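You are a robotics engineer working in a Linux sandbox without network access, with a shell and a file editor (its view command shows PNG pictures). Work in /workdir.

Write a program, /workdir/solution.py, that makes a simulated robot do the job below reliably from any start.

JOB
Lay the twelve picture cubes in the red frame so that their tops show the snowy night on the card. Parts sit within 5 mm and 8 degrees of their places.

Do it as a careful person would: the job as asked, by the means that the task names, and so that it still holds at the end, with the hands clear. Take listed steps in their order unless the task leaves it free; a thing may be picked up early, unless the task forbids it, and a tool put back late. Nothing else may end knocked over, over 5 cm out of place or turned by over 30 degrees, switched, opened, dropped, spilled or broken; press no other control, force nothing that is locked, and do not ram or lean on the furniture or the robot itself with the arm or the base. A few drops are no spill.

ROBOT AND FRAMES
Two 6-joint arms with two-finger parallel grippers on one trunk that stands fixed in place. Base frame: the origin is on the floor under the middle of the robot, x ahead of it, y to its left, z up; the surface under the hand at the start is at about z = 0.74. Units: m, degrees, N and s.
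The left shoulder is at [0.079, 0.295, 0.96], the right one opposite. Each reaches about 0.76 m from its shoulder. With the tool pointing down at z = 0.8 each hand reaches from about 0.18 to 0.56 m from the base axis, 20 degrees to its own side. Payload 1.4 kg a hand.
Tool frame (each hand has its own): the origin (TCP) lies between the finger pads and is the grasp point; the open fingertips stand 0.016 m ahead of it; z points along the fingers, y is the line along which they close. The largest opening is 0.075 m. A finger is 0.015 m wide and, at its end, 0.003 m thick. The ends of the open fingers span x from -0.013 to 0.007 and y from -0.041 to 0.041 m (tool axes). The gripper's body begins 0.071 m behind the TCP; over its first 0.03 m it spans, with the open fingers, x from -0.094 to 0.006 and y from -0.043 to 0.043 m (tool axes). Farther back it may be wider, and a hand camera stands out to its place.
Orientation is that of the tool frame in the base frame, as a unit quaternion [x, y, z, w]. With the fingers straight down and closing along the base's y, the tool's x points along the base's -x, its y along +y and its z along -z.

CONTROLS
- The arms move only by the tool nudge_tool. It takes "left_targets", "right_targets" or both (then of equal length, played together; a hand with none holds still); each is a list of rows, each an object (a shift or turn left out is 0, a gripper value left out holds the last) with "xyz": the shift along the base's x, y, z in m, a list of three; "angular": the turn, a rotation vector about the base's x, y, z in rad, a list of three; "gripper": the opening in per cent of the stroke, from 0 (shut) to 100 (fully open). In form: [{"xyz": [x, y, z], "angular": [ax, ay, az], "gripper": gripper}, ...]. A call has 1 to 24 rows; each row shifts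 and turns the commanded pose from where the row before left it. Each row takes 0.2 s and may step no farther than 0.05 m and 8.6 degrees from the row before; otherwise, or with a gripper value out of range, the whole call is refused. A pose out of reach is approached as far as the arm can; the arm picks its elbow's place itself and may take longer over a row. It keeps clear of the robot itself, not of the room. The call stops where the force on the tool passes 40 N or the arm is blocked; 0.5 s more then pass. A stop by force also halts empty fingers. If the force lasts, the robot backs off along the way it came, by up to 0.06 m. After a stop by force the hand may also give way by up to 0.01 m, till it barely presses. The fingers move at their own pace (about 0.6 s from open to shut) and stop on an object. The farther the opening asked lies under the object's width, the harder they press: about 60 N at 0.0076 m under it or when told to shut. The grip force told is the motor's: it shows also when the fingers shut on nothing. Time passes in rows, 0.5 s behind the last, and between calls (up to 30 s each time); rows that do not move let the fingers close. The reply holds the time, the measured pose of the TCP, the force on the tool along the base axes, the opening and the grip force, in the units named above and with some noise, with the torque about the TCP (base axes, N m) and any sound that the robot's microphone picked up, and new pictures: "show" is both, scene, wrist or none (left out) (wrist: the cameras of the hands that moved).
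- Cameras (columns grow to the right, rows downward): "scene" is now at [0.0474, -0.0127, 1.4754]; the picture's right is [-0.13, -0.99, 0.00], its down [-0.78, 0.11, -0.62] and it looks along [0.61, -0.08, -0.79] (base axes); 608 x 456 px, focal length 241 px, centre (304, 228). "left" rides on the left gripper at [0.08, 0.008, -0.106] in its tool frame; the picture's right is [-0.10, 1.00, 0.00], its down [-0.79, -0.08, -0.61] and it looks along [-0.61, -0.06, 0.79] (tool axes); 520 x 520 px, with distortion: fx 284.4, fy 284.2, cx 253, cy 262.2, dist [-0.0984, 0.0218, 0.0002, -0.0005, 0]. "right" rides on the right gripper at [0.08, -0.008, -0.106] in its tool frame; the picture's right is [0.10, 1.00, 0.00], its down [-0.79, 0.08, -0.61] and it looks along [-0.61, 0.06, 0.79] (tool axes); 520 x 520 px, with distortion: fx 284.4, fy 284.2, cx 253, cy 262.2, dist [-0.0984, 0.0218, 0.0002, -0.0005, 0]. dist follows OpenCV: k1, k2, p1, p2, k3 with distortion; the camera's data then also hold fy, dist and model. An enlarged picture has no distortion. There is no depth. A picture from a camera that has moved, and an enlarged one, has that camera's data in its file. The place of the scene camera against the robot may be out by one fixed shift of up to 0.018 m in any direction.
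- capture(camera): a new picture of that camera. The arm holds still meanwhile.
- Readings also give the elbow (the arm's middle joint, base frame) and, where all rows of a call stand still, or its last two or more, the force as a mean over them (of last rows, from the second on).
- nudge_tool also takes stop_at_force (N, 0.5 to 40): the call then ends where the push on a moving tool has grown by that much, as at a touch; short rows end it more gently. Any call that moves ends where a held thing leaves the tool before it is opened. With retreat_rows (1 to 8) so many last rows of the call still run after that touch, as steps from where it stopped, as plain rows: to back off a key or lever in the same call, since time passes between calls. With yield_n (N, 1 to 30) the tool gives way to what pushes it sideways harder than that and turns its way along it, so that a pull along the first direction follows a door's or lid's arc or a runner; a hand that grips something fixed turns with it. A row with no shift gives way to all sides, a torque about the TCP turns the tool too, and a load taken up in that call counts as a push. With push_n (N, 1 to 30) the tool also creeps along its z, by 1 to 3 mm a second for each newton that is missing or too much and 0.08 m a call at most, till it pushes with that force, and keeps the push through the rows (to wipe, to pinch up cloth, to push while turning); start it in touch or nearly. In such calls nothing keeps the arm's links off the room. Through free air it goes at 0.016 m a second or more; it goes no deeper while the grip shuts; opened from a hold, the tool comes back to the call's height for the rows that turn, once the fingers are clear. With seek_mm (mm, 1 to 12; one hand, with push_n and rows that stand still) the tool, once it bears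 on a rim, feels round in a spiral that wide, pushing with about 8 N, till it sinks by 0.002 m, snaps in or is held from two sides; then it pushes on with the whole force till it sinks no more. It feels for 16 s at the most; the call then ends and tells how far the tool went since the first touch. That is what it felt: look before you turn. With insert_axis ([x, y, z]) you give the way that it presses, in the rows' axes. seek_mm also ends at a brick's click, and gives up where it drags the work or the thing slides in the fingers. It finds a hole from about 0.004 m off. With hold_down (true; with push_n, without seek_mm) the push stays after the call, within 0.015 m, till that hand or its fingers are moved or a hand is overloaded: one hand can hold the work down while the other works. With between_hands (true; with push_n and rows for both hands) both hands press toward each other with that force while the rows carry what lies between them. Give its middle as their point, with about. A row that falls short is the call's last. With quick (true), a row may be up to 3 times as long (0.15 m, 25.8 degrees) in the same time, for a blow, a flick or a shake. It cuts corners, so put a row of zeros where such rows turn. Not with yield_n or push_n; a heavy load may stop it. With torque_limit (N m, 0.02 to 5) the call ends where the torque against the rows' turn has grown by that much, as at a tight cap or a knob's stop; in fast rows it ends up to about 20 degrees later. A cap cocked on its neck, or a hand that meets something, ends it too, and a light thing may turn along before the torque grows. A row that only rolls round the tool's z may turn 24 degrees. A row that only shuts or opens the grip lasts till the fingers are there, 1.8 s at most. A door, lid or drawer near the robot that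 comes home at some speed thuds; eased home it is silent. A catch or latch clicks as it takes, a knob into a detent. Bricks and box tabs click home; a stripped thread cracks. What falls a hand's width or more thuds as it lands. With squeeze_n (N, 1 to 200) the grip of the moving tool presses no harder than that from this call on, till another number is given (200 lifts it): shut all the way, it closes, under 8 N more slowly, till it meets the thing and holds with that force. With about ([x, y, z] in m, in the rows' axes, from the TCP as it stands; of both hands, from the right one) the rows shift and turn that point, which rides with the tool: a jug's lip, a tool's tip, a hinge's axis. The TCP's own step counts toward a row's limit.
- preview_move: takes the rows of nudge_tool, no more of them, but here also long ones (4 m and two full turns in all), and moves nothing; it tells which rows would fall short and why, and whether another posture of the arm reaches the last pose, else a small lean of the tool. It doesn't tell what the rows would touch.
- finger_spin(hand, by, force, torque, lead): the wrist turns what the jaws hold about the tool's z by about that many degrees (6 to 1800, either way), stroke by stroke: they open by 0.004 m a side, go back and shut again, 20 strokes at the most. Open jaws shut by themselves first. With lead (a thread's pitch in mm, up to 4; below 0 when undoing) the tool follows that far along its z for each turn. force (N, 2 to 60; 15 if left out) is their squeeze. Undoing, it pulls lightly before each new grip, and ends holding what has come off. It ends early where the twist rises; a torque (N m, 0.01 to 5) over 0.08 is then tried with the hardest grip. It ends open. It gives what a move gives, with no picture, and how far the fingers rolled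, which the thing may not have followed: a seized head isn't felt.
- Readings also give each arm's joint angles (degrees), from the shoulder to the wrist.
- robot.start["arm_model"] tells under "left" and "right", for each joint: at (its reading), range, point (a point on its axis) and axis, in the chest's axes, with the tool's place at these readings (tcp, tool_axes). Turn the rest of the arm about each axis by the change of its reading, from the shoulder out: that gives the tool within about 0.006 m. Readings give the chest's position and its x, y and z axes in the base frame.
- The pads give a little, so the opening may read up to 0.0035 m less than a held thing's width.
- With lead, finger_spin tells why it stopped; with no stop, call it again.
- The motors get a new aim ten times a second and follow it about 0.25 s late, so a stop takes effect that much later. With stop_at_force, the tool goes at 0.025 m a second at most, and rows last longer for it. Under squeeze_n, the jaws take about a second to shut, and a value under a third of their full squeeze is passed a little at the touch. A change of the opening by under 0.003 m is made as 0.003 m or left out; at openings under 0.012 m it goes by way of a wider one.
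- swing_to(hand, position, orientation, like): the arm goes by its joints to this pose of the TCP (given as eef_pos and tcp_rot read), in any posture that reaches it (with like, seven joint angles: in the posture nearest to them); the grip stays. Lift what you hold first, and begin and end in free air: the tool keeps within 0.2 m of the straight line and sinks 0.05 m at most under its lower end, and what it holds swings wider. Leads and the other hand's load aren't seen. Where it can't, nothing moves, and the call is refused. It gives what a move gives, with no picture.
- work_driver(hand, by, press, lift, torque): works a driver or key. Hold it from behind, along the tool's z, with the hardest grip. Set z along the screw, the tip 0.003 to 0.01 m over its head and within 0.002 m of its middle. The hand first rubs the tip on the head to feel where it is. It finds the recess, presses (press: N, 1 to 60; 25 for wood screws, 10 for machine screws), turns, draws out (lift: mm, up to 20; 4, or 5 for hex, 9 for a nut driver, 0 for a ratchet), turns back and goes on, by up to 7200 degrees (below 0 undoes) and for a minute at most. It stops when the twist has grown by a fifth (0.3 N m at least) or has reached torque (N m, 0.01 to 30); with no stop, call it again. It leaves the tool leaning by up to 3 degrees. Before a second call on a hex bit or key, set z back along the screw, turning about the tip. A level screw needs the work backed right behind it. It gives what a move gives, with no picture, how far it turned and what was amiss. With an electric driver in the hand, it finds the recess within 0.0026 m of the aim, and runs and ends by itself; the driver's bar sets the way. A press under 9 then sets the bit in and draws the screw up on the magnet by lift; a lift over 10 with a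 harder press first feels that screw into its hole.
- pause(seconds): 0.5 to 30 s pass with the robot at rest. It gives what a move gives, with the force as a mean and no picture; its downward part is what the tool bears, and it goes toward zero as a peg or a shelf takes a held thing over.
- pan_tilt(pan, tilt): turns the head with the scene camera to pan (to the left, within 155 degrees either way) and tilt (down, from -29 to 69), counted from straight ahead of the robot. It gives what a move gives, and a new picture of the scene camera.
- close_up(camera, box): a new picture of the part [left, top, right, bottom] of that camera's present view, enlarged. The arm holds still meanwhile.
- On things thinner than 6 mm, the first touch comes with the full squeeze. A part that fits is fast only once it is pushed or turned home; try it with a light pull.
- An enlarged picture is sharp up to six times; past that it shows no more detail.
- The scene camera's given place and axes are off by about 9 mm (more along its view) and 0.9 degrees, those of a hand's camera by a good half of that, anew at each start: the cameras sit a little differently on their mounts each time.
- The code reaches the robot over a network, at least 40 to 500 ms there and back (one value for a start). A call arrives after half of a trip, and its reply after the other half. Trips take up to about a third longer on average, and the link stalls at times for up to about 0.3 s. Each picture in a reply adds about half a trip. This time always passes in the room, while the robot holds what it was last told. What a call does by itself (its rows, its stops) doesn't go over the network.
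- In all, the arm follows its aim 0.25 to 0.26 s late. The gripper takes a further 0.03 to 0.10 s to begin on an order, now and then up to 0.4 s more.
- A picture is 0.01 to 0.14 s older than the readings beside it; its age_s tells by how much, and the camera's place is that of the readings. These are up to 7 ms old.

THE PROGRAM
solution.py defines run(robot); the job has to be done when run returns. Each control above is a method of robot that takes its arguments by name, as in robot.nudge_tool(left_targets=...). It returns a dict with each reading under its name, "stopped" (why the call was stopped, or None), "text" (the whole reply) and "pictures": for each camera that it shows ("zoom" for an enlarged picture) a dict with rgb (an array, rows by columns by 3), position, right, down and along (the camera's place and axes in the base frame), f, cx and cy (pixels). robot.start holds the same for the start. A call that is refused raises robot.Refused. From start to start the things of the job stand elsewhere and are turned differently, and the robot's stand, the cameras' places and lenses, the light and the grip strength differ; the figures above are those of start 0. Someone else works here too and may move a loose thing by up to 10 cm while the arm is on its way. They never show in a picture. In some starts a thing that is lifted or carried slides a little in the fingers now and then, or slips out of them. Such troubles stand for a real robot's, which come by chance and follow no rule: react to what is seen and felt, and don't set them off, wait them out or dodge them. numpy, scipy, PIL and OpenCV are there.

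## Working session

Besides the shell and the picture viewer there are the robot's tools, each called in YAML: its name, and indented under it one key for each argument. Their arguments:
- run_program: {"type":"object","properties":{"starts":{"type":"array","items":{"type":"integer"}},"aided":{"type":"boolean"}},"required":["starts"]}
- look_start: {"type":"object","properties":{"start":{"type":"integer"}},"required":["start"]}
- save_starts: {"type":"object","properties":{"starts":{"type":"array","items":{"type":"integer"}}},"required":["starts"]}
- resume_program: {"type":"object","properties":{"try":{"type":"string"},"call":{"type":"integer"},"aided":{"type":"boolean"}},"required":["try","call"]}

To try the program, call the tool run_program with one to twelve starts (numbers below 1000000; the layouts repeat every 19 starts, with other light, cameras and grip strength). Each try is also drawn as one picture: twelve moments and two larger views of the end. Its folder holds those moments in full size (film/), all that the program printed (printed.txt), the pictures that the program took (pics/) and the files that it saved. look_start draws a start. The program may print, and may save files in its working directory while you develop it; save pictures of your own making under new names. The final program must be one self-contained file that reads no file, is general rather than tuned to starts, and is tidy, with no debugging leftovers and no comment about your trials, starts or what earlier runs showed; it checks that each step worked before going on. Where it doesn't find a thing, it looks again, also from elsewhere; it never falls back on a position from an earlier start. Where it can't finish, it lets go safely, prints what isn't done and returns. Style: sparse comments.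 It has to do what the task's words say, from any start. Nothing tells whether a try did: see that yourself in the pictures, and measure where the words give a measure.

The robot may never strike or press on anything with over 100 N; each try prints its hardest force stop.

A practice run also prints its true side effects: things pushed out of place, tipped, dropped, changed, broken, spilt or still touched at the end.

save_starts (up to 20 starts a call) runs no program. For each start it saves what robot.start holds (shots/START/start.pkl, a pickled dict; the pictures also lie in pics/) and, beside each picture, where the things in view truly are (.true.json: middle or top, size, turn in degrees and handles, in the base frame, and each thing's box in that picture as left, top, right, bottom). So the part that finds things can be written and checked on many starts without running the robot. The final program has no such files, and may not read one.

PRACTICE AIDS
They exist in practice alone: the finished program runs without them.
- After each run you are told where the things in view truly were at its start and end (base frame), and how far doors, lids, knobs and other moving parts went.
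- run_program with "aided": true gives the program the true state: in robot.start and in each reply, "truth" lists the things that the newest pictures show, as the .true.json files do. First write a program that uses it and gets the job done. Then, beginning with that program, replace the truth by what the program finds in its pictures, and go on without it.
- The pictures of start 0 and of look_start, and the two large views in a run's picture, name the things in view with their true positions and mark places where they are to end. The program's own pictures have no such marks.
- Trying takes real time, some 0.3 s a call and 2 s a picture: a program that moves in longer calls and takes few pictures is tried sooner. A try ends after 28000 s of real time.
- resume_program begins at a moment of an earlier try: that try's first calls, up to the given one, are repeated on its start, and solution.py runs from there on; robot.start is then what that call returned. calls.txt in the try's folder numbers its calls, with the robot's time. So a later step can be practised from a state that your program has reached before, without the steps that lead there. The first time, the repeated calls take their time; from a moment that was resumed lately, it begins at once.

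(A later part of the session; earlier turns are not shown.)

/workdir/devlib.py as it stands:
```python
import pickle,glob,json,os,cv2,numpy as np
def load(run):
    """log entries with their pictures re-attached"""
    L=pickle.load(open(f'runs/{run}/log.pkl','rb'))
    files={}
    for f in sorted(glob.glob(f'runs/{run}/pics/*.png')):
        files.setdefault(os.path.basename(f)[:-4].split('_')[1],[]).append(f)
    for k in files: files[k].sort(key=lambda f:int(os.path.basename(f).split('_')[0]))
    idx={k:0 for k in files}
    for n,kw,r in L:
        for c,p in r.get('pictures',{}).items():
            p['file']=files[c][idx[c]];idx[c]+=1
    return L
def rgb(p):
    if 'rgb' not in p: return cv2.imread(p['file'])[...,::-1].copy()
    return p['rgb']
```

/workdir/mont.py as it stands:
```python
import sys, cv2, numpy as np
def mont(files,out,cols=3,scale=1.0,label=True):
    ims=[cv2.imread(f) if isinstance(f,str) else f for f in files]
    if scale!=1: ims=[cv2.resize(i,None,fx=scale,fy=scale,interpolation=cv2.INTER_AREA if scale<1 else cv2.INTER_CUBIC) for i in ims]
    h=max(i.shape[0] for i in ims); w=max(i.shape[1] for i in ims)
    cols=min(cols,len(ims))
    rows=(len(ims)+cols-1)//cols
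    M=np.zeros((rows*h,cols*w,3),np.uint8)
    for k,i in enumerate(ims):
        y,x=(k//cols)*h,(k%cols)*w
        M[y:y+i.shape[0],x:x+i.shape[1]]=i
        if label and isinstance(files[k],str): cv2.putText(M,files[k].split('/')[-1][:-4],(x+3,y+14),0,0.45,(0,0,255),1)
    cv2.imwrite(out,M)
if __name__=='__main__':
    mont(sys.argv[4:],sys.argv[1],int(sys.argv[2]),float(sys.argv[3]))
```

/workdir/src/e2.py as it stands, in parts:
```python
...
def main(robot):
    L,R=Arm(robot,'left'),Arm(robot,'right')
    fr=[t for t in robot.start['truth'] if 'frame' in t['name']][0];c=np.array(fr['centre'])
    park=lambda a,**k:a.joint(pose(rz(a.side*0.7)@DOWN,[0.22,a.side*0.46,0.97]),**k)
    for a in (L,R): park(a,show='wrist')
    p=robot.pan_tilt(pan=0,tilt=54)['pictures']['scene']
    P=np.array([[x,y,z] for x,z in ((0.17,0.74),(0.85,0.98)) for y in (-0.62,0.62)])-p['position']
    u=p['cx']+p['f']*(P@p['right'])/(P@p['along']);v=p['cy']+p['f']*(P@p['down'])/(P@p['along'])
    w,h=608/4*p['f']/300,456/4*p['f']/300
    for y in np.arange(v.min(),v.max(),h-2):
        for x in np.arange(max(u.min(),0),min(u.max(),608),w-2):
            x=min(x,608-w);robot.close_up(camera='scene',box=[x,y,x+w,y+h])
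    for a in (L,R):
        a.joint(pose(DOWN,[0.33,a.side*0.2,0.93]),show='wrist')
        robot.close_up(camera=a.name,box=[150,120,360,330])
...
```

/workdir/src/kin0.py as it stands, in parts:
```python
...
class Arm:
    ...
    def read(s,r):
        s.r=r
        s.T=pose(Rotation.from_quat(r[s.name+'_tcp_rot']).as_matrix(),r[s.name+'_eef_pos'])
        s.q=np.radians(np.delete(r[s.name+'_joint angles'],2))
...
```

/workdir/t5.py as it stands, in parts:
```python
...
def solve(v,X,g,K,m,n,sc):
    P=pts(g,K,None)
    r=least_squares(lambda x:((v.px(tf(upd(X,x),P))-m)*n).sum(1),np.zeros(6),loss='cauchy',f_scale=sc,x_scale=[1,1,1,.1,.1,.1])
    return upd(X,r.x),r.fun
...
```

View /workdir/v/a.png

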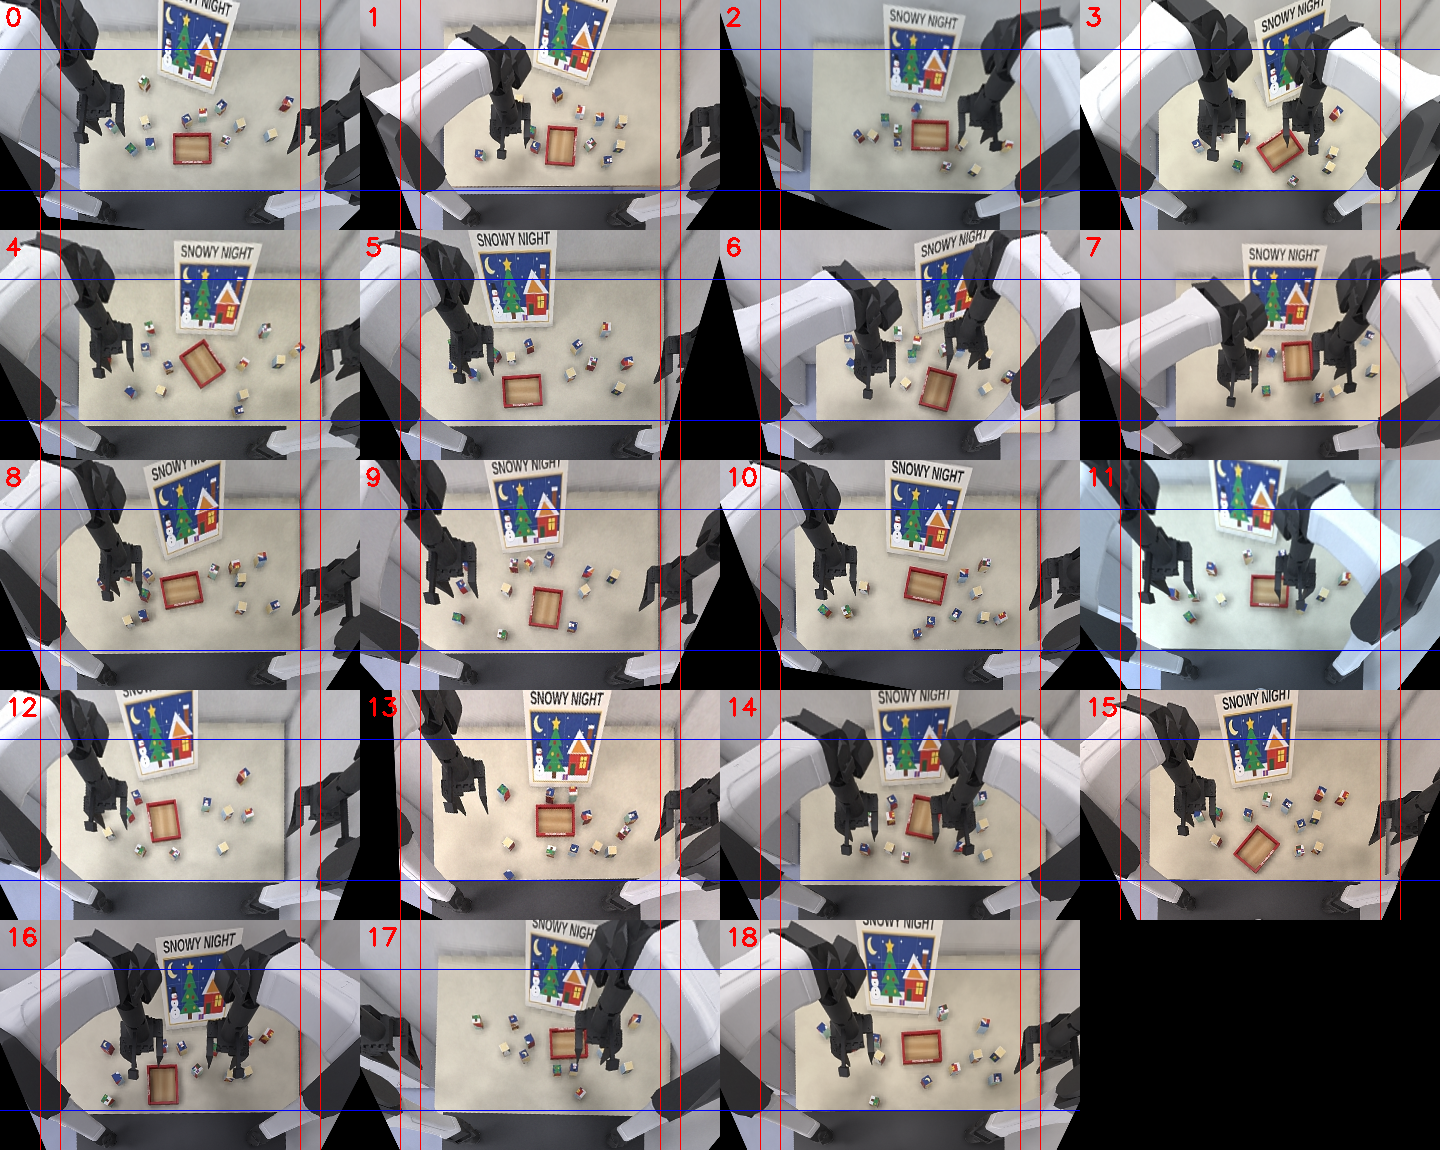

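```bash
cd /workdir; cat > src/a_geom.py <<'E'
"""Lays the twelve picture cubes in the red frame so that their tops show the card."""
import math

import cv2
import numpy as np
from scipy.optimize import least_squares
from scipy.spatial.transform import Rotation

TABLE = 0.74
EDGE = 0.04
HALF = EDGE / 2
COLS, ROWS = 4, 3
# The frame's x runs along its long side, its y away from the label.
OUTER = np.array([0.0935, 0.0735])
INNER = np.array([0.0815, 0.0615])
FLOOR, RIM, CHAMFER = 0.008, 0.024, 0.0025
CARD_PICTURE = np.array([0.272, 0.204])
CARD_HALF_WIDTH, CARD_HEIGHT, CARD_DEPTH = 0.15, 0.232, 0.17
TILE_PX = 80
MM = 0.001
DEG = math.pi / 180
EX, EY, EZ = np.eye(3)


# ---------------------------------------------------------------- geometry

def rot(v):
    return Rotation.from_rotvec(v).as_matrix()


def rotvec(R):
    return Rotation.from_matrix(R).as_rotvec()


def spin(axis, angle):
    angle = np.asarray(angle, float)
    i, j = (axis + 1) % 3, (axis + 2) % 3
    R = np.zeros(angle.shape + (3, 3))
    R[..., axis, axis] = 1
    R[..., i, i] = R[..., j, j] = np.cos(angle)
    R[..., j, i] = np.sin(angle)
    R[..., i, j] = -np.sin(angle)
    return R


def pose(R=np.eye(3), p=(0, 0, 0)):
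    R, p = np.asarray(R, float), np.asarray(p, float)
    T = np.zeros(np.broadcast_shapes(R.shape[:-2], p.shape[:-1]) + (4, 4))
    T[..., :3, :3], T[..., :3, 3], T[..., 3, 3] = R, p, 1
    return T


def inv(T):
    R = np.swapaxes(T[..., :3, :3], -1, -2)
    return pose(R, -(R @ T[..., :3, 3:])[..., 0])


def apply(T, P):
    P = np.asarray(P, float)
    if P.ndim == 1:
        return T[..., :3, :3] @ P + T[..., :3, 3]
    return P @ np.swapaxes(T[..., :3, :3], -1, -2) + T[..., None, :3, 3]


def moved(T, shift=(0, 0, 0), turn=(0, 0, 0)):
    return pose(rot(turn) @ T[..., :3, :3], T[..., :3, 3] + shift)


def offset(A, B):
    """Shift and turn that take pose A to pose B."""
    return np.r_[B[:3, 3] - A[:3, 3], rotvec(B[:3, :3] @ A[:3, :3].T)]


def norm(v):
    return np.linalg.norm(v, axis=-1)


def unit(v):
    return v / np.maximum(norm(v), 1e-12)[..., None]


def grid(*axes):
    return np.stack(np.meshgrid(*axes, indexing="ij"), -1).reshape(-1, len(axes))


def span(half, step):
    n = int(round(half / step))
    return np.arange(-n, n + 1) * step


def yaw_of(T):
    return math.atan2(T[1, 0], T[0, 0])


def flat_poses(xy_yaw, z):
    a = np.asarray(xy_yaw, float)
    return pose(spin(2, a[..., 2]), np.concatenate([a[..., :2], np.full_like(a[..., :1], z)], -1))


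TURNS = np.round(Rotation.create_group("O").as_matrix())
FACES = np.array([spin(2, 0), spin(0, math.pi)] + [spin(2, k * math.pi / 2) @ spin(0, math.pi / 2)
                                                   for k in range(4)]).round()


def upright(T):
    """The same cube, with its axes renamed so that z is the one nearest to up."""
    R = T[:3, :3] @ TURNS
    return pose(R[np.argmax(R[:, 2, 2] + 1e-3 * R[:, 0, 0])], T[:3, 3])


def named_like(T, other):
    """The same cube, with its axes renamed to lie nearest to those of another pose."""
    R = T[:3, :3] @ TURNS
    return pose(R[np.argmax((R * other[:3, :3]).sum((1, 2)))], T[:3, 3])


def lean(T):
    return math.acos(min(1.0, np.abs(T[2, :3]).max()))


def levelled(T, z):
    """The nearest pose of a cube that lies flat with its middle at height z."""
    U = upright(T)
    return named_like(flat_poses([U[0, 3], U[1, 3], yaw_of(U)], z), T)


def box_distance(P, T, half):
    d = np.abs((P - T[:3, 3]) @ T[:3, :3]) - half
    return norm(np.maximum(d, 0)) + np.minimum(d.max(-1), 0)


def hidden(eye, P, cubes):
    """Which points are behind one of the cubes, seen from the eye."""
    out = np.zeros(len(P), bool)
    for T in cubes:
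        o = (eye - T[:3, 3]) @ T[:3, :3]
        d = (P - eye) @ T[:3, :3] + 1e-12
        a, b = (-HALF - MM - o) / d, (HALF + MM - o) / d
        near, far = np.minimum(a, b).max(1), np.maximum(a, b).min(1)
        out |= (near < far) & (near > 0) & ((1 - near) * norm(d) > 4 * MM)
    return out
E
cat > src/b_vision.py <<'E'


# ---------------------------------------------------------------- pictures

class View:
    """A picture with its camera's model; T is the camera's pose in the base frame."""

    def __init__(self, picture, T=None, balance=1.0):
        self.rgb = picture["rgb"].astype(np.float32) * np.float32(balance)
        self.f = np.array([picture["f"], picture.get("fy", picture["f"])])
        self.c = np.array([picture["cx"], picture["cy"]]) - 0.5
        self.dist = picture.get("dist", np.zeros(5))
        self.size = np.array(self.rgb.shape[1::-1])
        self.T = camera_pose(picture) if T is None else T

    @property
    def eye(self):
        return self.T[:3, 3]

    def project(self, P):
        C = (P - self.eye) @ self.T[:3, :3]
        z = np.maximum(C[..., 2], 1e-3)
        x, y = C[..., 0] / z, C[..., 1] / z
        k1, k2, p1, p2, k3 = self.dist
        r = np.minimum(x * x + y * y, 3.0)
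        g = 1 + r * (k1 + r * (k2 + r * k3))
        return self.c + self.f * np.stack([x * g + 2 * p1 * x * y + p2 * (r + 2 * x * x),
                                           y * g + 2 * p2 * x * y + p1 * (r + 2 * y * y)], -1)

    def ray(self, uv):
        K = np.array([[self.f[0], 0, self.c[0]], [0, self.f[1], self.c[1]], [0, 0, 1]])
        xy = cv2.undistortPoints(np.reshape(uv, (-1, 1, 2)).astype(float), K, np.array(self.dist, float))
        return unit(np.c_[xy[:, 0], np.ones(len(xy))]) @ self.T[:3, :3].T

    def contains(self, uv, margin=0):
        return ((uv >= margin) & (uv <= self.size - 1 - margin)).all(-1)

    def sample(self, uv, image=None):
        uv = np.clip(uv, -9999, 9999).astype(np.float32)
        return cv2.remap(self.rgb if image is None else image, uv[..., 0], uv[..., 1], cv2.INTER_LINEAR)

    def px_per_m(self, p):
        return self.f[0] / max((p - self.eye) @ self.T[:3, 2], 0.02)

    def top_view(self, xs, ys, z):
        return self.sample(self.project(grid(xs, ys, [z]).reshape(len(xs), len(ys), 3)))


def camera_pose(picture):
    R = np.c_[picture["right"], picture["down"], picture["along"]]
    return pose(Rotation.from_matrix(R).as_matrix(), picture["position"])


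def stitch(pictures, f=1200.0):
    """One picture out of enlarged parts of the same view."""
    corners = np.array([[(-p["cx"] / p["f"], -p["cy"] / p["f"]),
                         ((p["rgb"].shape[1] - p["cx"]) / p["f"], (p["rgb"].shape[0] - p["cy"]) / p["f"])]
                        for p in pictures]) * f
    low, high = corners[:, 0].min(0) + 2, corners[:, 1].max(0) - 2
    w, h = (high - low).astype(int)
    rgb = np.zeros((h, w, 3), np.uint8)
    for p in pictures:
        s = f / p["f"]
        A = np.c_[np.eye(2) * s, -low - 0.5 - (np.array([p["cx"], p["cy"]]) - 0.5) * s]
        cv2.warpAffine(p["rgb"], A, (w, h), dst=rgb, borderMode=cv2.BORDER_TRANSPARENT)
    return dict(pictures[0], rgb=rgb, f=f, fy=f, cx=-low[0], cy=-low[1])


def blur(image, sigma):
    return cv2.GaussianBlur(image, (0, 0), sigma)


def redness(c):
    return (c[..., 0] - np.maximum(c[..., 1], c[..., 2])) / (c.sum(-1) + 20)


def tint(c):
    """Colour coordinates in which light and shade count for little."""
    s = c.sum(-1) + 60
    return np.stack([(c[..., 0] - c[..., 1]) / s, (c[..., 0] + c[..., 1] - 2 * c[..., 2]) / (1.7 * s),
                     0.16 * np.log(s)], -1)


def table_colour(view, centre, radius=0.22):
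    steps = span(radius, 0.005)
    c = view.top_view(centre[0] + steps, centre[1] + steps, TABLE).reshape(-1, 3)
    c = c[(c.min(1) > 70) & (c.max(1) < 253) & (c.min(1) > 0.68 * c.max(1))]
    return np.median(c, 0)


# ---------------------------------------------------------------- fitting models to edges

class Edges:
    """Points on a model's edges: place, direction, the way to their inner side, colours on both sides."""

    def __init__(self, P, along, inward, inner=np.nan, outer=np.nan, rim=False):
        n = len(P)
        self.rows = np.hstack([np.broadcast_to(a, (n, 3)) for a in (P, along, inward, inner, outer)]
                              + [np.full((n, 1), float(rim))])


def join(parts):
    return np.vstack([e.rows for e in parts] + [np.zeros((0, 16))])


def place_edges(T, rows):
    out = rows.copy()
    out[:, :3] = apply(T, rows[:, :3])
    out[:, 3:9] = (rows[:, 3:9].reshape(-1, 3) @ T[:3, :3].T).reshape(-1, 6)
    return out


def match_edges(view, rows, reach, cubes):
    """Looks across each edge point for its edge in the picture: pixel, normal, weight."""
    P = rows[:, :3]
    uv = view.project(P)
    along = unit(view.project(P + MM * rows[:, 3:6]) - uv)
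    normal = np.c_[along[:, 1], -along[:, 0]]
    normal *= np.where(((view.project(P + MM * rows[:, 6:9]) - uv) * normal).sum(1) > 0, -1, 1)[:, None]
    s = span(reach + 2.5, 0.5)
    line = uv[:, None] + s[:, None] * normal[:, None]
    profile = sum(view.sample(line + k * along[:, None]) for k in (-1, 0, 1)) / 3
    slope = norm(profile[:, 2:] - profile[:, :-2])
    before, here, after = slope[:, 3:-5], slope[:, 4:-4], slope[:, 5:-3]
    inner, outer = profile[:, 1:-9], profile[:, 9:-1]
    score = here / (here + 12) * (here >= before) * (here >= after) * (here > 4)
    for seen, wanted in ((inner, rows[:, 9:12]), (outer, rows[:, 12:15])):
        known = ~np.isnan(wanted[:, 0])
        score[known] *= np.exp(-0.5 * (norm(tint(seen[known]) - tint(wanted[known])[:, None]) / 0.1) ** 2)
    rim = rows[:, 15] > 0
    score[rim] *= (redness(inner[rim]) > 0.2) & (redness(outer[rim]) < 0.18) & (outer[rim][..., 0] > 75)
    j = np.argmax(score * np.exp(-0.5 * (s[5:-5] / reach) ** 2), 1)
    i = np.arange(len(j))
    a, b, c = before[i, j], here[i, j], after[i, j]
    at = s[j + 5] + 0.25 * np.clip((a - c) / np.minimum(a - 2 * b + c, -1e-6), -1, 1)
    visible = view.contains(uv, 4) & ~hidden(view.eye, P, cubes)
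    weight = np.where(visible & (score[i, j] > 0.12), score[i, j], 0)
    return uv + at[:, None] * normal, normal, weight, visible


def pose_jacobian(view, P, normal, origin):
    """How the pixel's distance along the normal changes with a shift and a turn about the origin."""
    uv = view.project(P)
    g = np.stack([((view.project(P + 1e-5 * e) - uv) * normal).sum(1) for e in np.eye(3)], 1) / 1e-5
    return np.c_[g, np.cross(P - origin, g)]


def spread(shift, turn, axes=np.eye(3)):
    """Information matrix of a pose that is known to within these shifts (mm) and turns (degrees)."""
    A = np.kron(np.eye(2), axes)
    return A @ np.diag(np.r_[np.ones(3) * shift * MM, np.ones(3) * turn * DEG] ** -2.0) @ A.T


class Fit:
    def __init__(self, T, support, info, riders=()):
        self.T, self.support, self.info, self.riders = T, support, info, riders


def fit_model(view, model, T, prior, reaches, cubes=(), centre=None, riders=()):
    """Moves a model until its edges lie on the picture's.

    Riders are (pose in the model, edges, information): cubes that lie on it and may be a little off.
    """
    centre = T if centre is None else centre
    poses = [r[0] for r in riders]
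    n = 6 + 3 * len(riders)
    flat = [0, 1, 5]
    support, info = 0.0, np.zeros((6, 6))
    for reach in reaches:
        local = [model(apply(inv(T), view.eye))] + [r[1](apply(inv(T @ X), view.eye)) for r, X in zip(riders, poses)]
        owner = np.concatenate([np.full(len(rows), k) for k, rows in enumerate(local)])

        def placed():
            return np.vstack([place_edges(T @ X, rows) for X, rows in zip([np.eye(4)] + poses, local)])

        if not len(owner):
            break
        uv, normal, weight, visible = match_edges(view, placed(), reach, list(cubes) + [T @ X for X in poses])
        for scale in (0.6 * reach, 0.35 * reach, 0.2 * reach):
            P = placed()[:, :3]
            r = ((view.project(P) - uv) * normal).sum(1)
            J = np.zeros((len(P), n))
            J[:, :6] = pose_jacobian(view, P, normal, T[:3, 3])
            H, b = np.zeros((n, n)), np.zeros(n)
            H[:6, :6], b[:6] = prior, prior @ offset(centre, T)
            for k, X in enumerate(poses):
                mine, cols = owner == k + 1, slice(6 + 3 * k, 9 + 3 * k)
                g = J[mine, :3] @ T[:3, :3]
                J[mine, cols] = np.c_[g, np.cross(apply(inv(T), P[mine]) - X[:3, 3], g)][:, flat]
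                H[cols, cols] = riders[k][2][np.ix_(flat, flat)]
                b[cols] = H[cols, cols] @ offset(riders[k][0], X)[flat]
            w = 0.35 * weight / (1 + (r / max(scale, 0.5)) ** 2) ** 2
            H += J.T @ (w[:, None] * J)
            step = -np.linalg.solve(H, b + J.T @ (w * r))
            T = moved(T, step[:3], step[3:6])
            poses = [moved(X, (d[0], d[1], 0), d[2] * EZ) for X, d in zip(poses, step[6:].reshape(-1, 3))]
        support = ((weight > 0) & (np.abs(r) < 1.2)).sum() / max(visible.sum(), 20)
        info = np.linalg.inv(np.linalg.inv(H)[:6, :6]) - prior
    return Fit(T, support, info, poses)


# ---------------------------------------------------------------- the frame

def frame_edges(eye):
    """The outline of the frame's red walls as seen from the eye."""
    parts = []
    for axis in (0, 1):
        for sign in (-1, 1):
            out, along = sign * np.eye(3)[axis], np.eye(3)[1 - axis]
            far = eye @ out
            if far < INNER[axis]:
                inside = INNER[axis], FLOOR + 0.3 * MM
            elif far - INNER[axis] < eye[2] - RIM + CHAMFER:
                inside = INNER[axis], RIM - CHAMFER
            else:
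                inside = INNER[axis] + CHAMFER, RIM
            outside = OUTER[axis], FLOOR if far > OUTER[axis] else RIM
            for (d, z), length, way in ((outside, OUTER[1 - axis] - 2 * MM, -out),
                                        (inside, INNER[1 - axis] - 5 * MM, out)):
                t = np.linspace(-length, length, 45)[:, None]
                parts.append(Edges(d * out + z * EZ + t * along, along, way + 0.01 * EZ, rim=True))
    return join(parts)


def search_frame(view, centre, radius, yaws, allowed=None):
    """Coarse pose of the frame: where a ring of its size covers the most red."""
    step, n = 0.003, 48
    xs, ys = (c + span(r + n * step, step) for c, r in zip(centre, np.ones(2) * radius))
    red = (redness(view.top_view(xs, ys, TABLE + RIM - 4 * MM)) > 0.22).astype(np.float32)
    if allowed is not None:
        red *= allowed(grid(xs, ys, [TABLE + RIM])).reshape(red.shape)
    cells = grid(span(n * step, step), span(n * step, step), [0])
    best = (-1.0, None)
    for yaw in yaws:
        d = (np.abs(cells @ spin(2, yaw))[:, :2] - (OUTER + INNER) / 2).max(1)
        ring = np.abs(d) < 7 * MM
        kernel = (ring - 0.5 * ((np.abs(d) > 16 * MM) & (np.abs(d) < 26 * MM))) / ring.sum()
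        score = cv2.matchTemplate(red, kernel.reshape(2 * n + 1, -1).astype(np.float32), cv2.TM_CCORR)
        i, j = np.unravel_index(score.argmax(), score.shape)
        if score[i, j] > best[0]:
            best = (score[i, j], flat_poses([xs[i + n], ys[j + n], yaw], TABLE))
    return best


def label_marks(view, F):
    """How much white print lies on the frame's near (-y) and far (+y) wall."""
    out = []
    for sign in (-1, 1):
        ys = sign * np.linspace(INNER[1] + 4 * MM, OUTER[1] - 2 * MM, 7)
        P = apply(F, grid(span(0.05, 0.5 * MM), ys, [RIM]))
        c = view.sample(view.project(P)[None])[0]
        out.append(float(np.mean((redness(c) < 0.15) & (c.min(1) > 100))))
    return out


# ---------------------------------------------------------------- the card

def find_card(view):
    """The corners (top left, then clockwise) of the gold-bordered picture on the card."""
    c = blur(view.rgb, 0.8)
    s = c.sum(-1) + 30
    night = ((c[..., 2] - np.maximum(c[..., 0], c[..., 1])) / s > 0.13).astype(np.uint8)
    gold = (np.minimum(c[..., 0], 1.15 * c[..., 1]) - c[..., 2]) / s
    n, labels, stats, _ = cv2.connectedComponentsWithStats(cv2.morphologyEx(night, cv2.MORPH_CLOSE, np.ones((7, 7))))
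    if n < 2:
        return None
    sky = labels == 1 + stats[1:, cv2.CC_STAT_AREA].argmax()
    n, labels, stats, _ = cv2.connectedComponentsWithStats((gold > 0.17).astype(np.uint8))
    near = np.setdiff1d(labels[cv2.dilate(sky.astype(np.uint8), np.ones((9, 9))) > 0], [0])
    if not len(near):
        return None
    border = near[np.argmax(stats[near, cv2.CC_STAT_WIDTH] * stats[near, cv2.CC_STAT_HEIGHT])]
    hull = cv2.convexHull(np.argwhere(labels == border)[:, ::-1].astype(np.float32))[:, 0]
    quad = np.array([hull[np.argmax(hull @ d)] for d in ((-1, -1), (1, -1), (1, 1), (-1, 1))], float)
    for reach in (7, 3):
        lines = []
        for a, b in zip(quad, np.roll(quad, -1, 0)):
            if norm(b - a) < 80:
                return None
            out = unit(np.array([b[1] - a[1], a[0] - b[0]]))
            base = a + np.linspace(0.04, 0.96, 80)[:, None] * (b - a)
            steps = span(reach, 0.25)
            blue = view.sample(base[:, None] + steps[:, None] * out, c[..., 2] - c[..., 0] * 0.5)
            rise = (blue[:, 4:] - blue[:, :-4]) * (view.sample(base[:, None] + (steps[2:-2] - 2)[:, None] * out, gold) > 0.1)
            points = (base + steps[2:-2][rise.argmax(1)][:, None] * out)[rise.max(1) > 6]
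            if len(points) < 40:
                return None
            vx, vy, x, y = cv2.fitLine(points.astype(np.float32), cv2.DIST_WELSCH, 0.7, 0.01, 0.01)[:, 0]
            lines.append(np.cross([x, y, 1], [x + vx, y + vy, 1]).astype(float))
        meets = np.cross(np.roll(lines, 1, 0), lines)
        quad = meets[:, :2] / meets[:, 2:]
    return quad


def card_pose(view, quad):
    """Pose of the card's picture: x to its right, y up it, z out of it."""
    corners = np.c_[np.array([(-1, 1), (1, 1), (1, -1), (-1, -1)]) * CARD_PICTURE / 2, np.zeros(4)]
    K = np.array([[view.f[0], 0, view.c[0]], [0, view.f[1], view.c[1]], [0, 0, 1]])
    _, turn, shift = cv2.solvePnP(corners, quad, K, None, flags=cv2.SOLVEPNP_IPPE)
    turn, shift = cv2.solvePnPRefineLM(corners, quad, K, None, turn, shift)
    return view.T @ pose(rot(turn[:, 0]), shift[:, 0])


class Tiles:
    """The card's picture cut into its twelve squares, numbered row by row from the top left."""

    def __init__(self, view, quad):
        size = np.array([COLS, ROWS]) * TILE_PX
        H = cv2.getPerspectiveTransform(quad.astype(np.float32),
                                        (np.array([(0, 0), (1, 0), (1, 1), (0, 1)]) * size - 0.5).astype(np.float32))
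        picture = cv2.warpPerspective(view.rgb, H, tuple(size), flags=cv2.INTER_CUBIC).clip(0, 255)
        self.images = []
        for r, c in grid(range(ROWS), range(COLS)):
            inside = picture[r * TILE_PX + 2:(r + 1) * TILE_PX - 2, c * TILE_PX + 2:(c + 1) * TILE_PX - 2]
            self.images.append(cv2.copyMakeBorder(inside, 2, 2, 2, 2, cv2.BORDER_REPLICATE))
        self.edges = [self.print_edges(image) for image in self.images]
        self.turned = np.array([[shrink(np.rot90(image, k).copy()) for k in range(4)] for image in self.images])

    @staticmethod
    def print_edges(image):
        soft = blur(image, 0.8)
        gx, gy = (cv2.Sobel(soft, cv2.CV_32F, *d) / 8 for d in ((1, 0), (0, 1)))
        angle = 0.5 * np.arctan2(2 * (gx * gy).sum(-1), (gx * gx - gy * gy).sum(-1))
        n = np.stack([np.cos(angle), np.sin(angle)], -1).astype(np.float32)
        slope = norm(gx * n[..., :1] + gy * n[..., 1:])
        uv = grid(range(TILE_PX), range(TILE_PX))[:, ::-1].reshape(TILE_PX, TILE_PX, 2).astype(np.float32)

        def beside(source, d):
            return cv2.remap(source, uv + d * n, None, cv2.INTER_LINEAR, borderMode=cv2.BORDER_REPLICATE)

        a, c = beside(slope, -1), beside(slope, 1)
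        peak = (slope > 16) & (slope >= a) & (slope >= c) & (np.abs(uv - TILE_PX / 2 + 0.5).max(-1) < TILE_PX / 2 - 3)
        at = uv + n * 0.5 * np.clip((a - c) / np.minimum(a - 2 * slope + c, -1e-6), -1, 1)[..., None]
        _, pick = np.unique((uv[peak] // 3) @ (1, TILE_PX), return_index=True)
        xy = ((at[peak][pick] + 0.5) / TILE_PX - 0.5) * (EDGE, -EDGE)
        out = np.c_[n[peak][pick] * (1, -1), np.zeros(len(pick))]
        return Edges(np.c_[xy, np.full(len(xy), HALF)], np.cross(EZ, out), -out,
                     beside(image, -2)[peak][pick], beside(image, 2)[peak][pick])

    def model(self, tile, top_only=False):
        """The edges of the cube that carries this tile on its z face."""
        def edges(eye):
            facing = (eye[2] - HALF) / norm(eye)
            if tile is None or facing < 0.2:
                return join([] if top_only else cube_outline(eye))
            return join([self.edges[tile]] + cube_outline(eye, self.images[tile], top_only))
        return edges

    def scores(self, face):
        """How well a face's picture agrees with each tile in each of its four turns (1 at best)."""
        seen, tiles = shrink(face), self.turned
        a, b = seen - seen.mean(0), tiles - tiles.mean(2, keepdims=True)
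        pattern = (a * b).sum((2, 3)) / np.sqrt(((a * a).sum() + 25 * a.size) * (b * b).sum((2, 3)))
        a, b = seen - seen.mean(), tiles - tiles.mean((2, 3), keepdims=True)
        colour = (a * b).sum((2, 3)) / np.sqrt(((a * a).sum() + 25 * a.size) * (b * b).sum((2, 3)))
        return np.maximum(pattern, 0) * np.maximum(colour, 0)


def shrink(image, size=26):
    return cv2.resize(blur(image, 2.0), (size, size), interpolation=cv2.INTER_AREA)[1:-1, 1:-1].reshape(-1, 3)


# ---------------------------------------------------------------- cubes

CUBE_EDGES = [(sa * np.eye(3)[a], sb * np.eye(3)[b], np.eye(3)[3 - a - b])
              for a, b in ((2, 0), (2, 1), (0, 1)) for sa in (-1, 1) for sb in (-1, 1)]
CORNERS = grid([-HALF, HALF], [-HALF, HALF], [-HALF, HALF])
EDGE_ENDS = np.array([[np.argmin(norm(CORNERS - HALF * (a + b + s * t))) for s in (-1, 1)] for a, b, t in CUBE_EDGES])
EDGE_FACES = np.array([(a, b) for a, b, _ in CUBE_EDGES])


def cube_outline(eye, image=None, top_only=False):
    parts = []
    for a, b, along in CUBE_EDGES:
        fa, fb = ((eye @ n - HALF) / norm(eye) for n in (a, b))
        printed = image is not None and a[2] > 0
        if max(fa, fb) <= 0 or (top_only and not printed) or 0 < min(fa, fb) < 0.07:
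            continue
        P = (HALF - 0.3 * MM) * (a + b) + np.linspace(-0.9, 0.9, 16)[:, None] * HALF * along
        colour = np.nan
        if printed:
            px = ((P[:, :2] * (1, -1) / EDGE + 0.5) * TILE_PX).astype(int).clip(2, TILE_PX - 3)
            colour = image[px[:, 1], px[:, 0]]
        parts.append(Edges(P, along, -b if printed or fa > fb else -a, colour))
    return parts


def face_image(view, T):
    t = ((np.arange(TILE_PX) + 0.5) / TILE_PX - 0.5) * EDGE
    P = grid(-t, t, [HALF])[:, [1, 0, 2]]
    return view.sample(view.project(apply(T, P)).reshape(TILE_PX, TILE_PX, 2))


def facing(view, T):
    return unit(view.eye - apply(T, HALF * EZ)) @ T[:3, 2]


def outline_scores(view, poses, tolerance=1.5 * MM):
    """For each cube pose, how much of its outline the picture shows (0 to 1)."""
    uv = view.project(apply(poses, CORNERS))
    low = np.clip(uv.min((0, 1)) - 12, 0, view.size - 20).astype(int)
    high = np.clip(uv.max((0, 1)) + 12, low + 20, view.size).astype(int)
    zoom = min(1.0, 1.2 / (tolerance * view.px_per_m(poses[:, :3, 3].mean(0))))
    part = cv2.resize(view.rgb[low[1]:high[1], low[0]:high[0]], None, fx=zoom, fy=zoom, interpolation=cv2.INTER_AREA)
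    uv = ((uv - low + 0.5) * zoom).astype(np.float32)
    gx, gy = (cv2.Sobel(blur(part, 0.7), cv2.CV_32F, *d) / 8 for d in ((1, 0), (0, 1)))
    slopes = np.array([norm(gx * math.cos(a) + gy * math.sin(a)) for a in np.arange(12) * math.pi / 12])
    maps = np.maximum(slopes - 2 * np.roll(slopes, 6, 0), 0)
    maps = np.pad(maps / (maps + 6), ((0, 0), (1, 1), (1, 1)))
    eye = apply(inv(poses), view.eye)
    seen = (np.einsum("efk,nk->nef", EDGE_FACES, eye) > HALF).any(2)
    a, d = uv[:, EDGE_ENDS[:, 0]], uv[:, EDGE_ENDS[:, 1]] - uv[:, EDGE_ENDS[:, 0]]
    way = np.round(np.arctan2(d[..., 1], d[..., 0]) * 12 / math.pi + 6).astype(int) % 12
    total = 0
    for t in np.linspace(0.1, 0.9, 7):
        p = (a + t * d + 1).astype(int)
        total = total + maps[way, p[..., 1].clip(0, maps.shape[1] - 1), p[..., 0].clip(0, maps.shape[2] - 1)]
    weight = seen * np.sqrt(norm(d))
    return (total * weight).sum(1) / (7 * weight.sum(1))


def peaks(poses, scores, count, apart=0.012, turned=20 * DEG):
    """The best poses that differ from one another."""
    out, scores = [], scores.copy()
    while len(out) < count and scores.max() > 0:
        k = scores.argmax()
        out.append((scores[k], poses[k]))
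        close = np.flatnonzero(norm(poses[:, :3, 3] - poses[k, :3, 3]) < apart)
        alike = np.abs(poses[k, :3, :3].T @ poses[close, :3, :3]).max(1).min(1) > math.cos(turned)
        scores[close[alike]] = 0
    return out


class Sighting:
    """A cube in a picture. If its tile is known, the pose's z face carries it, with y up the picture."""

    def __init__(self, T, tile, match, support, info):
        self.T, self.tile, self.match, self.support, self.info = T, tile, match, support, info

    @property
    def merit(self):
        return self.support + (self.match if self.tile is not None else 0)


def fit_cube(view, tiles, T, tile, prior, cubes=(), centre=None, reach=3 * MM):
    px = max(2.5, reach * view.px_per_m(T[:3, 3]))
    centre = None if centre is None else named_like(centre, T)
    fit = fit_model(view, tiles.model(tile), T, prior, (px, max(2, 0.6 * px), 2), cubes, centre)
    match = 0.0
    if tile is not None and facing(view, fit.T) > 0.12:
        match = tiles.scores(face_image(view, fit.T))[tile, 0]
    return Sighting(fit.T, tile, match, fit.support, fit.info)


def read_cube(view, tiles, T, prior, cubes=(), centre=None, reach=3 * MM):
    """Fits a cube near the pose, and finds the card's tile on it if a face in view has one."""
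    best = fit_cube(view, tiles, T, None, prior, cubes, centre, reach)
    guesses = []
    for R in FACES:
        X = best.T @ pose(R)
        if facing(view, X) > 0.15:
            scores = tiles.scores(face_image(view, X))
            guesses += [(scores[t, k], t, X @ pose(spin(2, k * math.pi / 2))) for t, k in np.argwhere(scores > 0.25)]
    for _, tile, X in sorted(guesses, key=lambda g: -g[0])[:3]:
        tried = fit_cube(view, tiles, X, int(tile), prior, cubes, T if centre is None else centre)
        if tried.match > max(0.62, best.match):
            best = tried
    return best
E
cat > t13.py <<'E'
import sys,time
exec(open('src/a_geom.py').read()+open('src/b_vision.py').read())
from devlib import *
from mont import mont
np.set_printoptions(precision=3,suppress=True,linewidth=200)
def scene(run):
    L=load(run);k=[i for i,(n,kw,r) in enumerate(L) if n=='pan_tilt'][0];Z=[]
    for n,kw,r in L[k+1:]:
        if n!='close_up': break
        p=r['pictures']['zoom'];p['rgb']=rgb(p);Z.append(p)
    return View(stitch(Z)),L
def draw(im,v,T,col=(0,255,0)):
    uv=v.project(apply(T,CORNERS))
    for (i,j),f in zip(EDGE_ENDS,EDGE_FACES):
        if (f@apply(inv(T),v.eye)>HALF).any(): cv2.line(im,tuple((uv[i]*16).astype(int)),tuple((uv[j]*16).astype(int)),col,1,cv2.LINE_AA,4)
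if __name__=='__main__':
  ims=[]
  for s in (2,5,28,10,13,17):
    v,L=scene(f'005_start{s}');t0=time.time()
    quad=find_card(v);C=card_pose(v,quad);tiles=Tiles(v,quad);t1=time.time()
    sc,F=search_frame(v,(0.47,0),(0.3,0.45),np.arange(0,math.pi,4*DEG));t2=time.time()
    f=fit_model(v,frame_edges,F,spread(20,(1.5,1.5,5)),(8,5,3,2))
    tr=L[0][2]['truth'][0]
    print(s,C[:3,3],np.degrees(math.asin(C[2,2])).round(1),round(sc,2),f.T[:3,3]-tr['centre'],np.degrees(yaw_of(f.T))-tr['yaw'],round(f.support,2),label_marks(v,f.T),t1-t0,t2-t1,time.time()-t2,[len(e.rows) for e in tiles.edges])
    ims.append(np.vstack([np.hstack(tiles.images[r*4:r*4+4]) for r in range(3)]).astype(np.uint8)[...,::-1])
  mont(ims,'v/a.png',3,1.5)
E
python3 t13.py
```

```text
2 [ 0.75  -0.087  0.8  ] 31.1 0.77 [ 0.004 -0.009 -0.04 ] 178.90454825339532 0.79 [0.0, 0.728500355366027] 0.27481818199157715 0.11909794807434082 0.016986846923828125 [122, 109, 55, 121, 145, 134, 92, 189, 151, 112, 167, 120]
5 [0.729 0.095 0.833] 30.1 0.79 [-0.02  -0.02  -0.005] 180.57079402853367 0.86 [0.0, 0.5529495380241649] 0.17804265022277832 0.10941100120544434 0.016173839569091797 [122, 110, 56, 126, 144, 136, 97, 183, 164, 111, 170, 120]
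28 [0.791 0.052 0.808] 30.3 0.71 [ 0.01   0.005 -0.031] 0.3604154029164306 0.83 [0.7128642501776831, 0.0] 0.19995665550231934 0.1126551628112793 0.01730799674987793 [119, 107, 55, 122, 144, 137, 93, 184, 153, 112, 168, 121]
10 [ 0.737 -0.092  0.834] 29.8 0.88 [ 0.014  0.007 -0.008] 180.60600234569404 0.84 [0.0, 0.644633972992182] 0.20918822288513184 0.11448025703430176 0.016880035400390625 [116, 108, 55, 122, 145, 137, 103, 192, 167, 111, 172, 120]
13 [ 0.728 -0.104  0.829] 29.9 0.9 [ 0.005  0.015 -0.011] 181.00036137019669 0.92 [0.0, 0.6289978678038379] 0.23432064056396484 0.11639571189880371 0.0164186954498291 [118, 107, 56, 122, 146, 138, 95, 185, 168, 111, 170, 120]
17 [ 0.786 -0.083  0.808] 30.3 0.84 [-0.001 -0.023 -0.034] -1.5530250615529724 0.72 [0.6922530206112296, 0.0] 0.21608567237854004 0.10918331146240234 0.014046430587768555 [121, 108, 56, 121, 145, 138, 96, 187, 159, 112, 169, 119]
```

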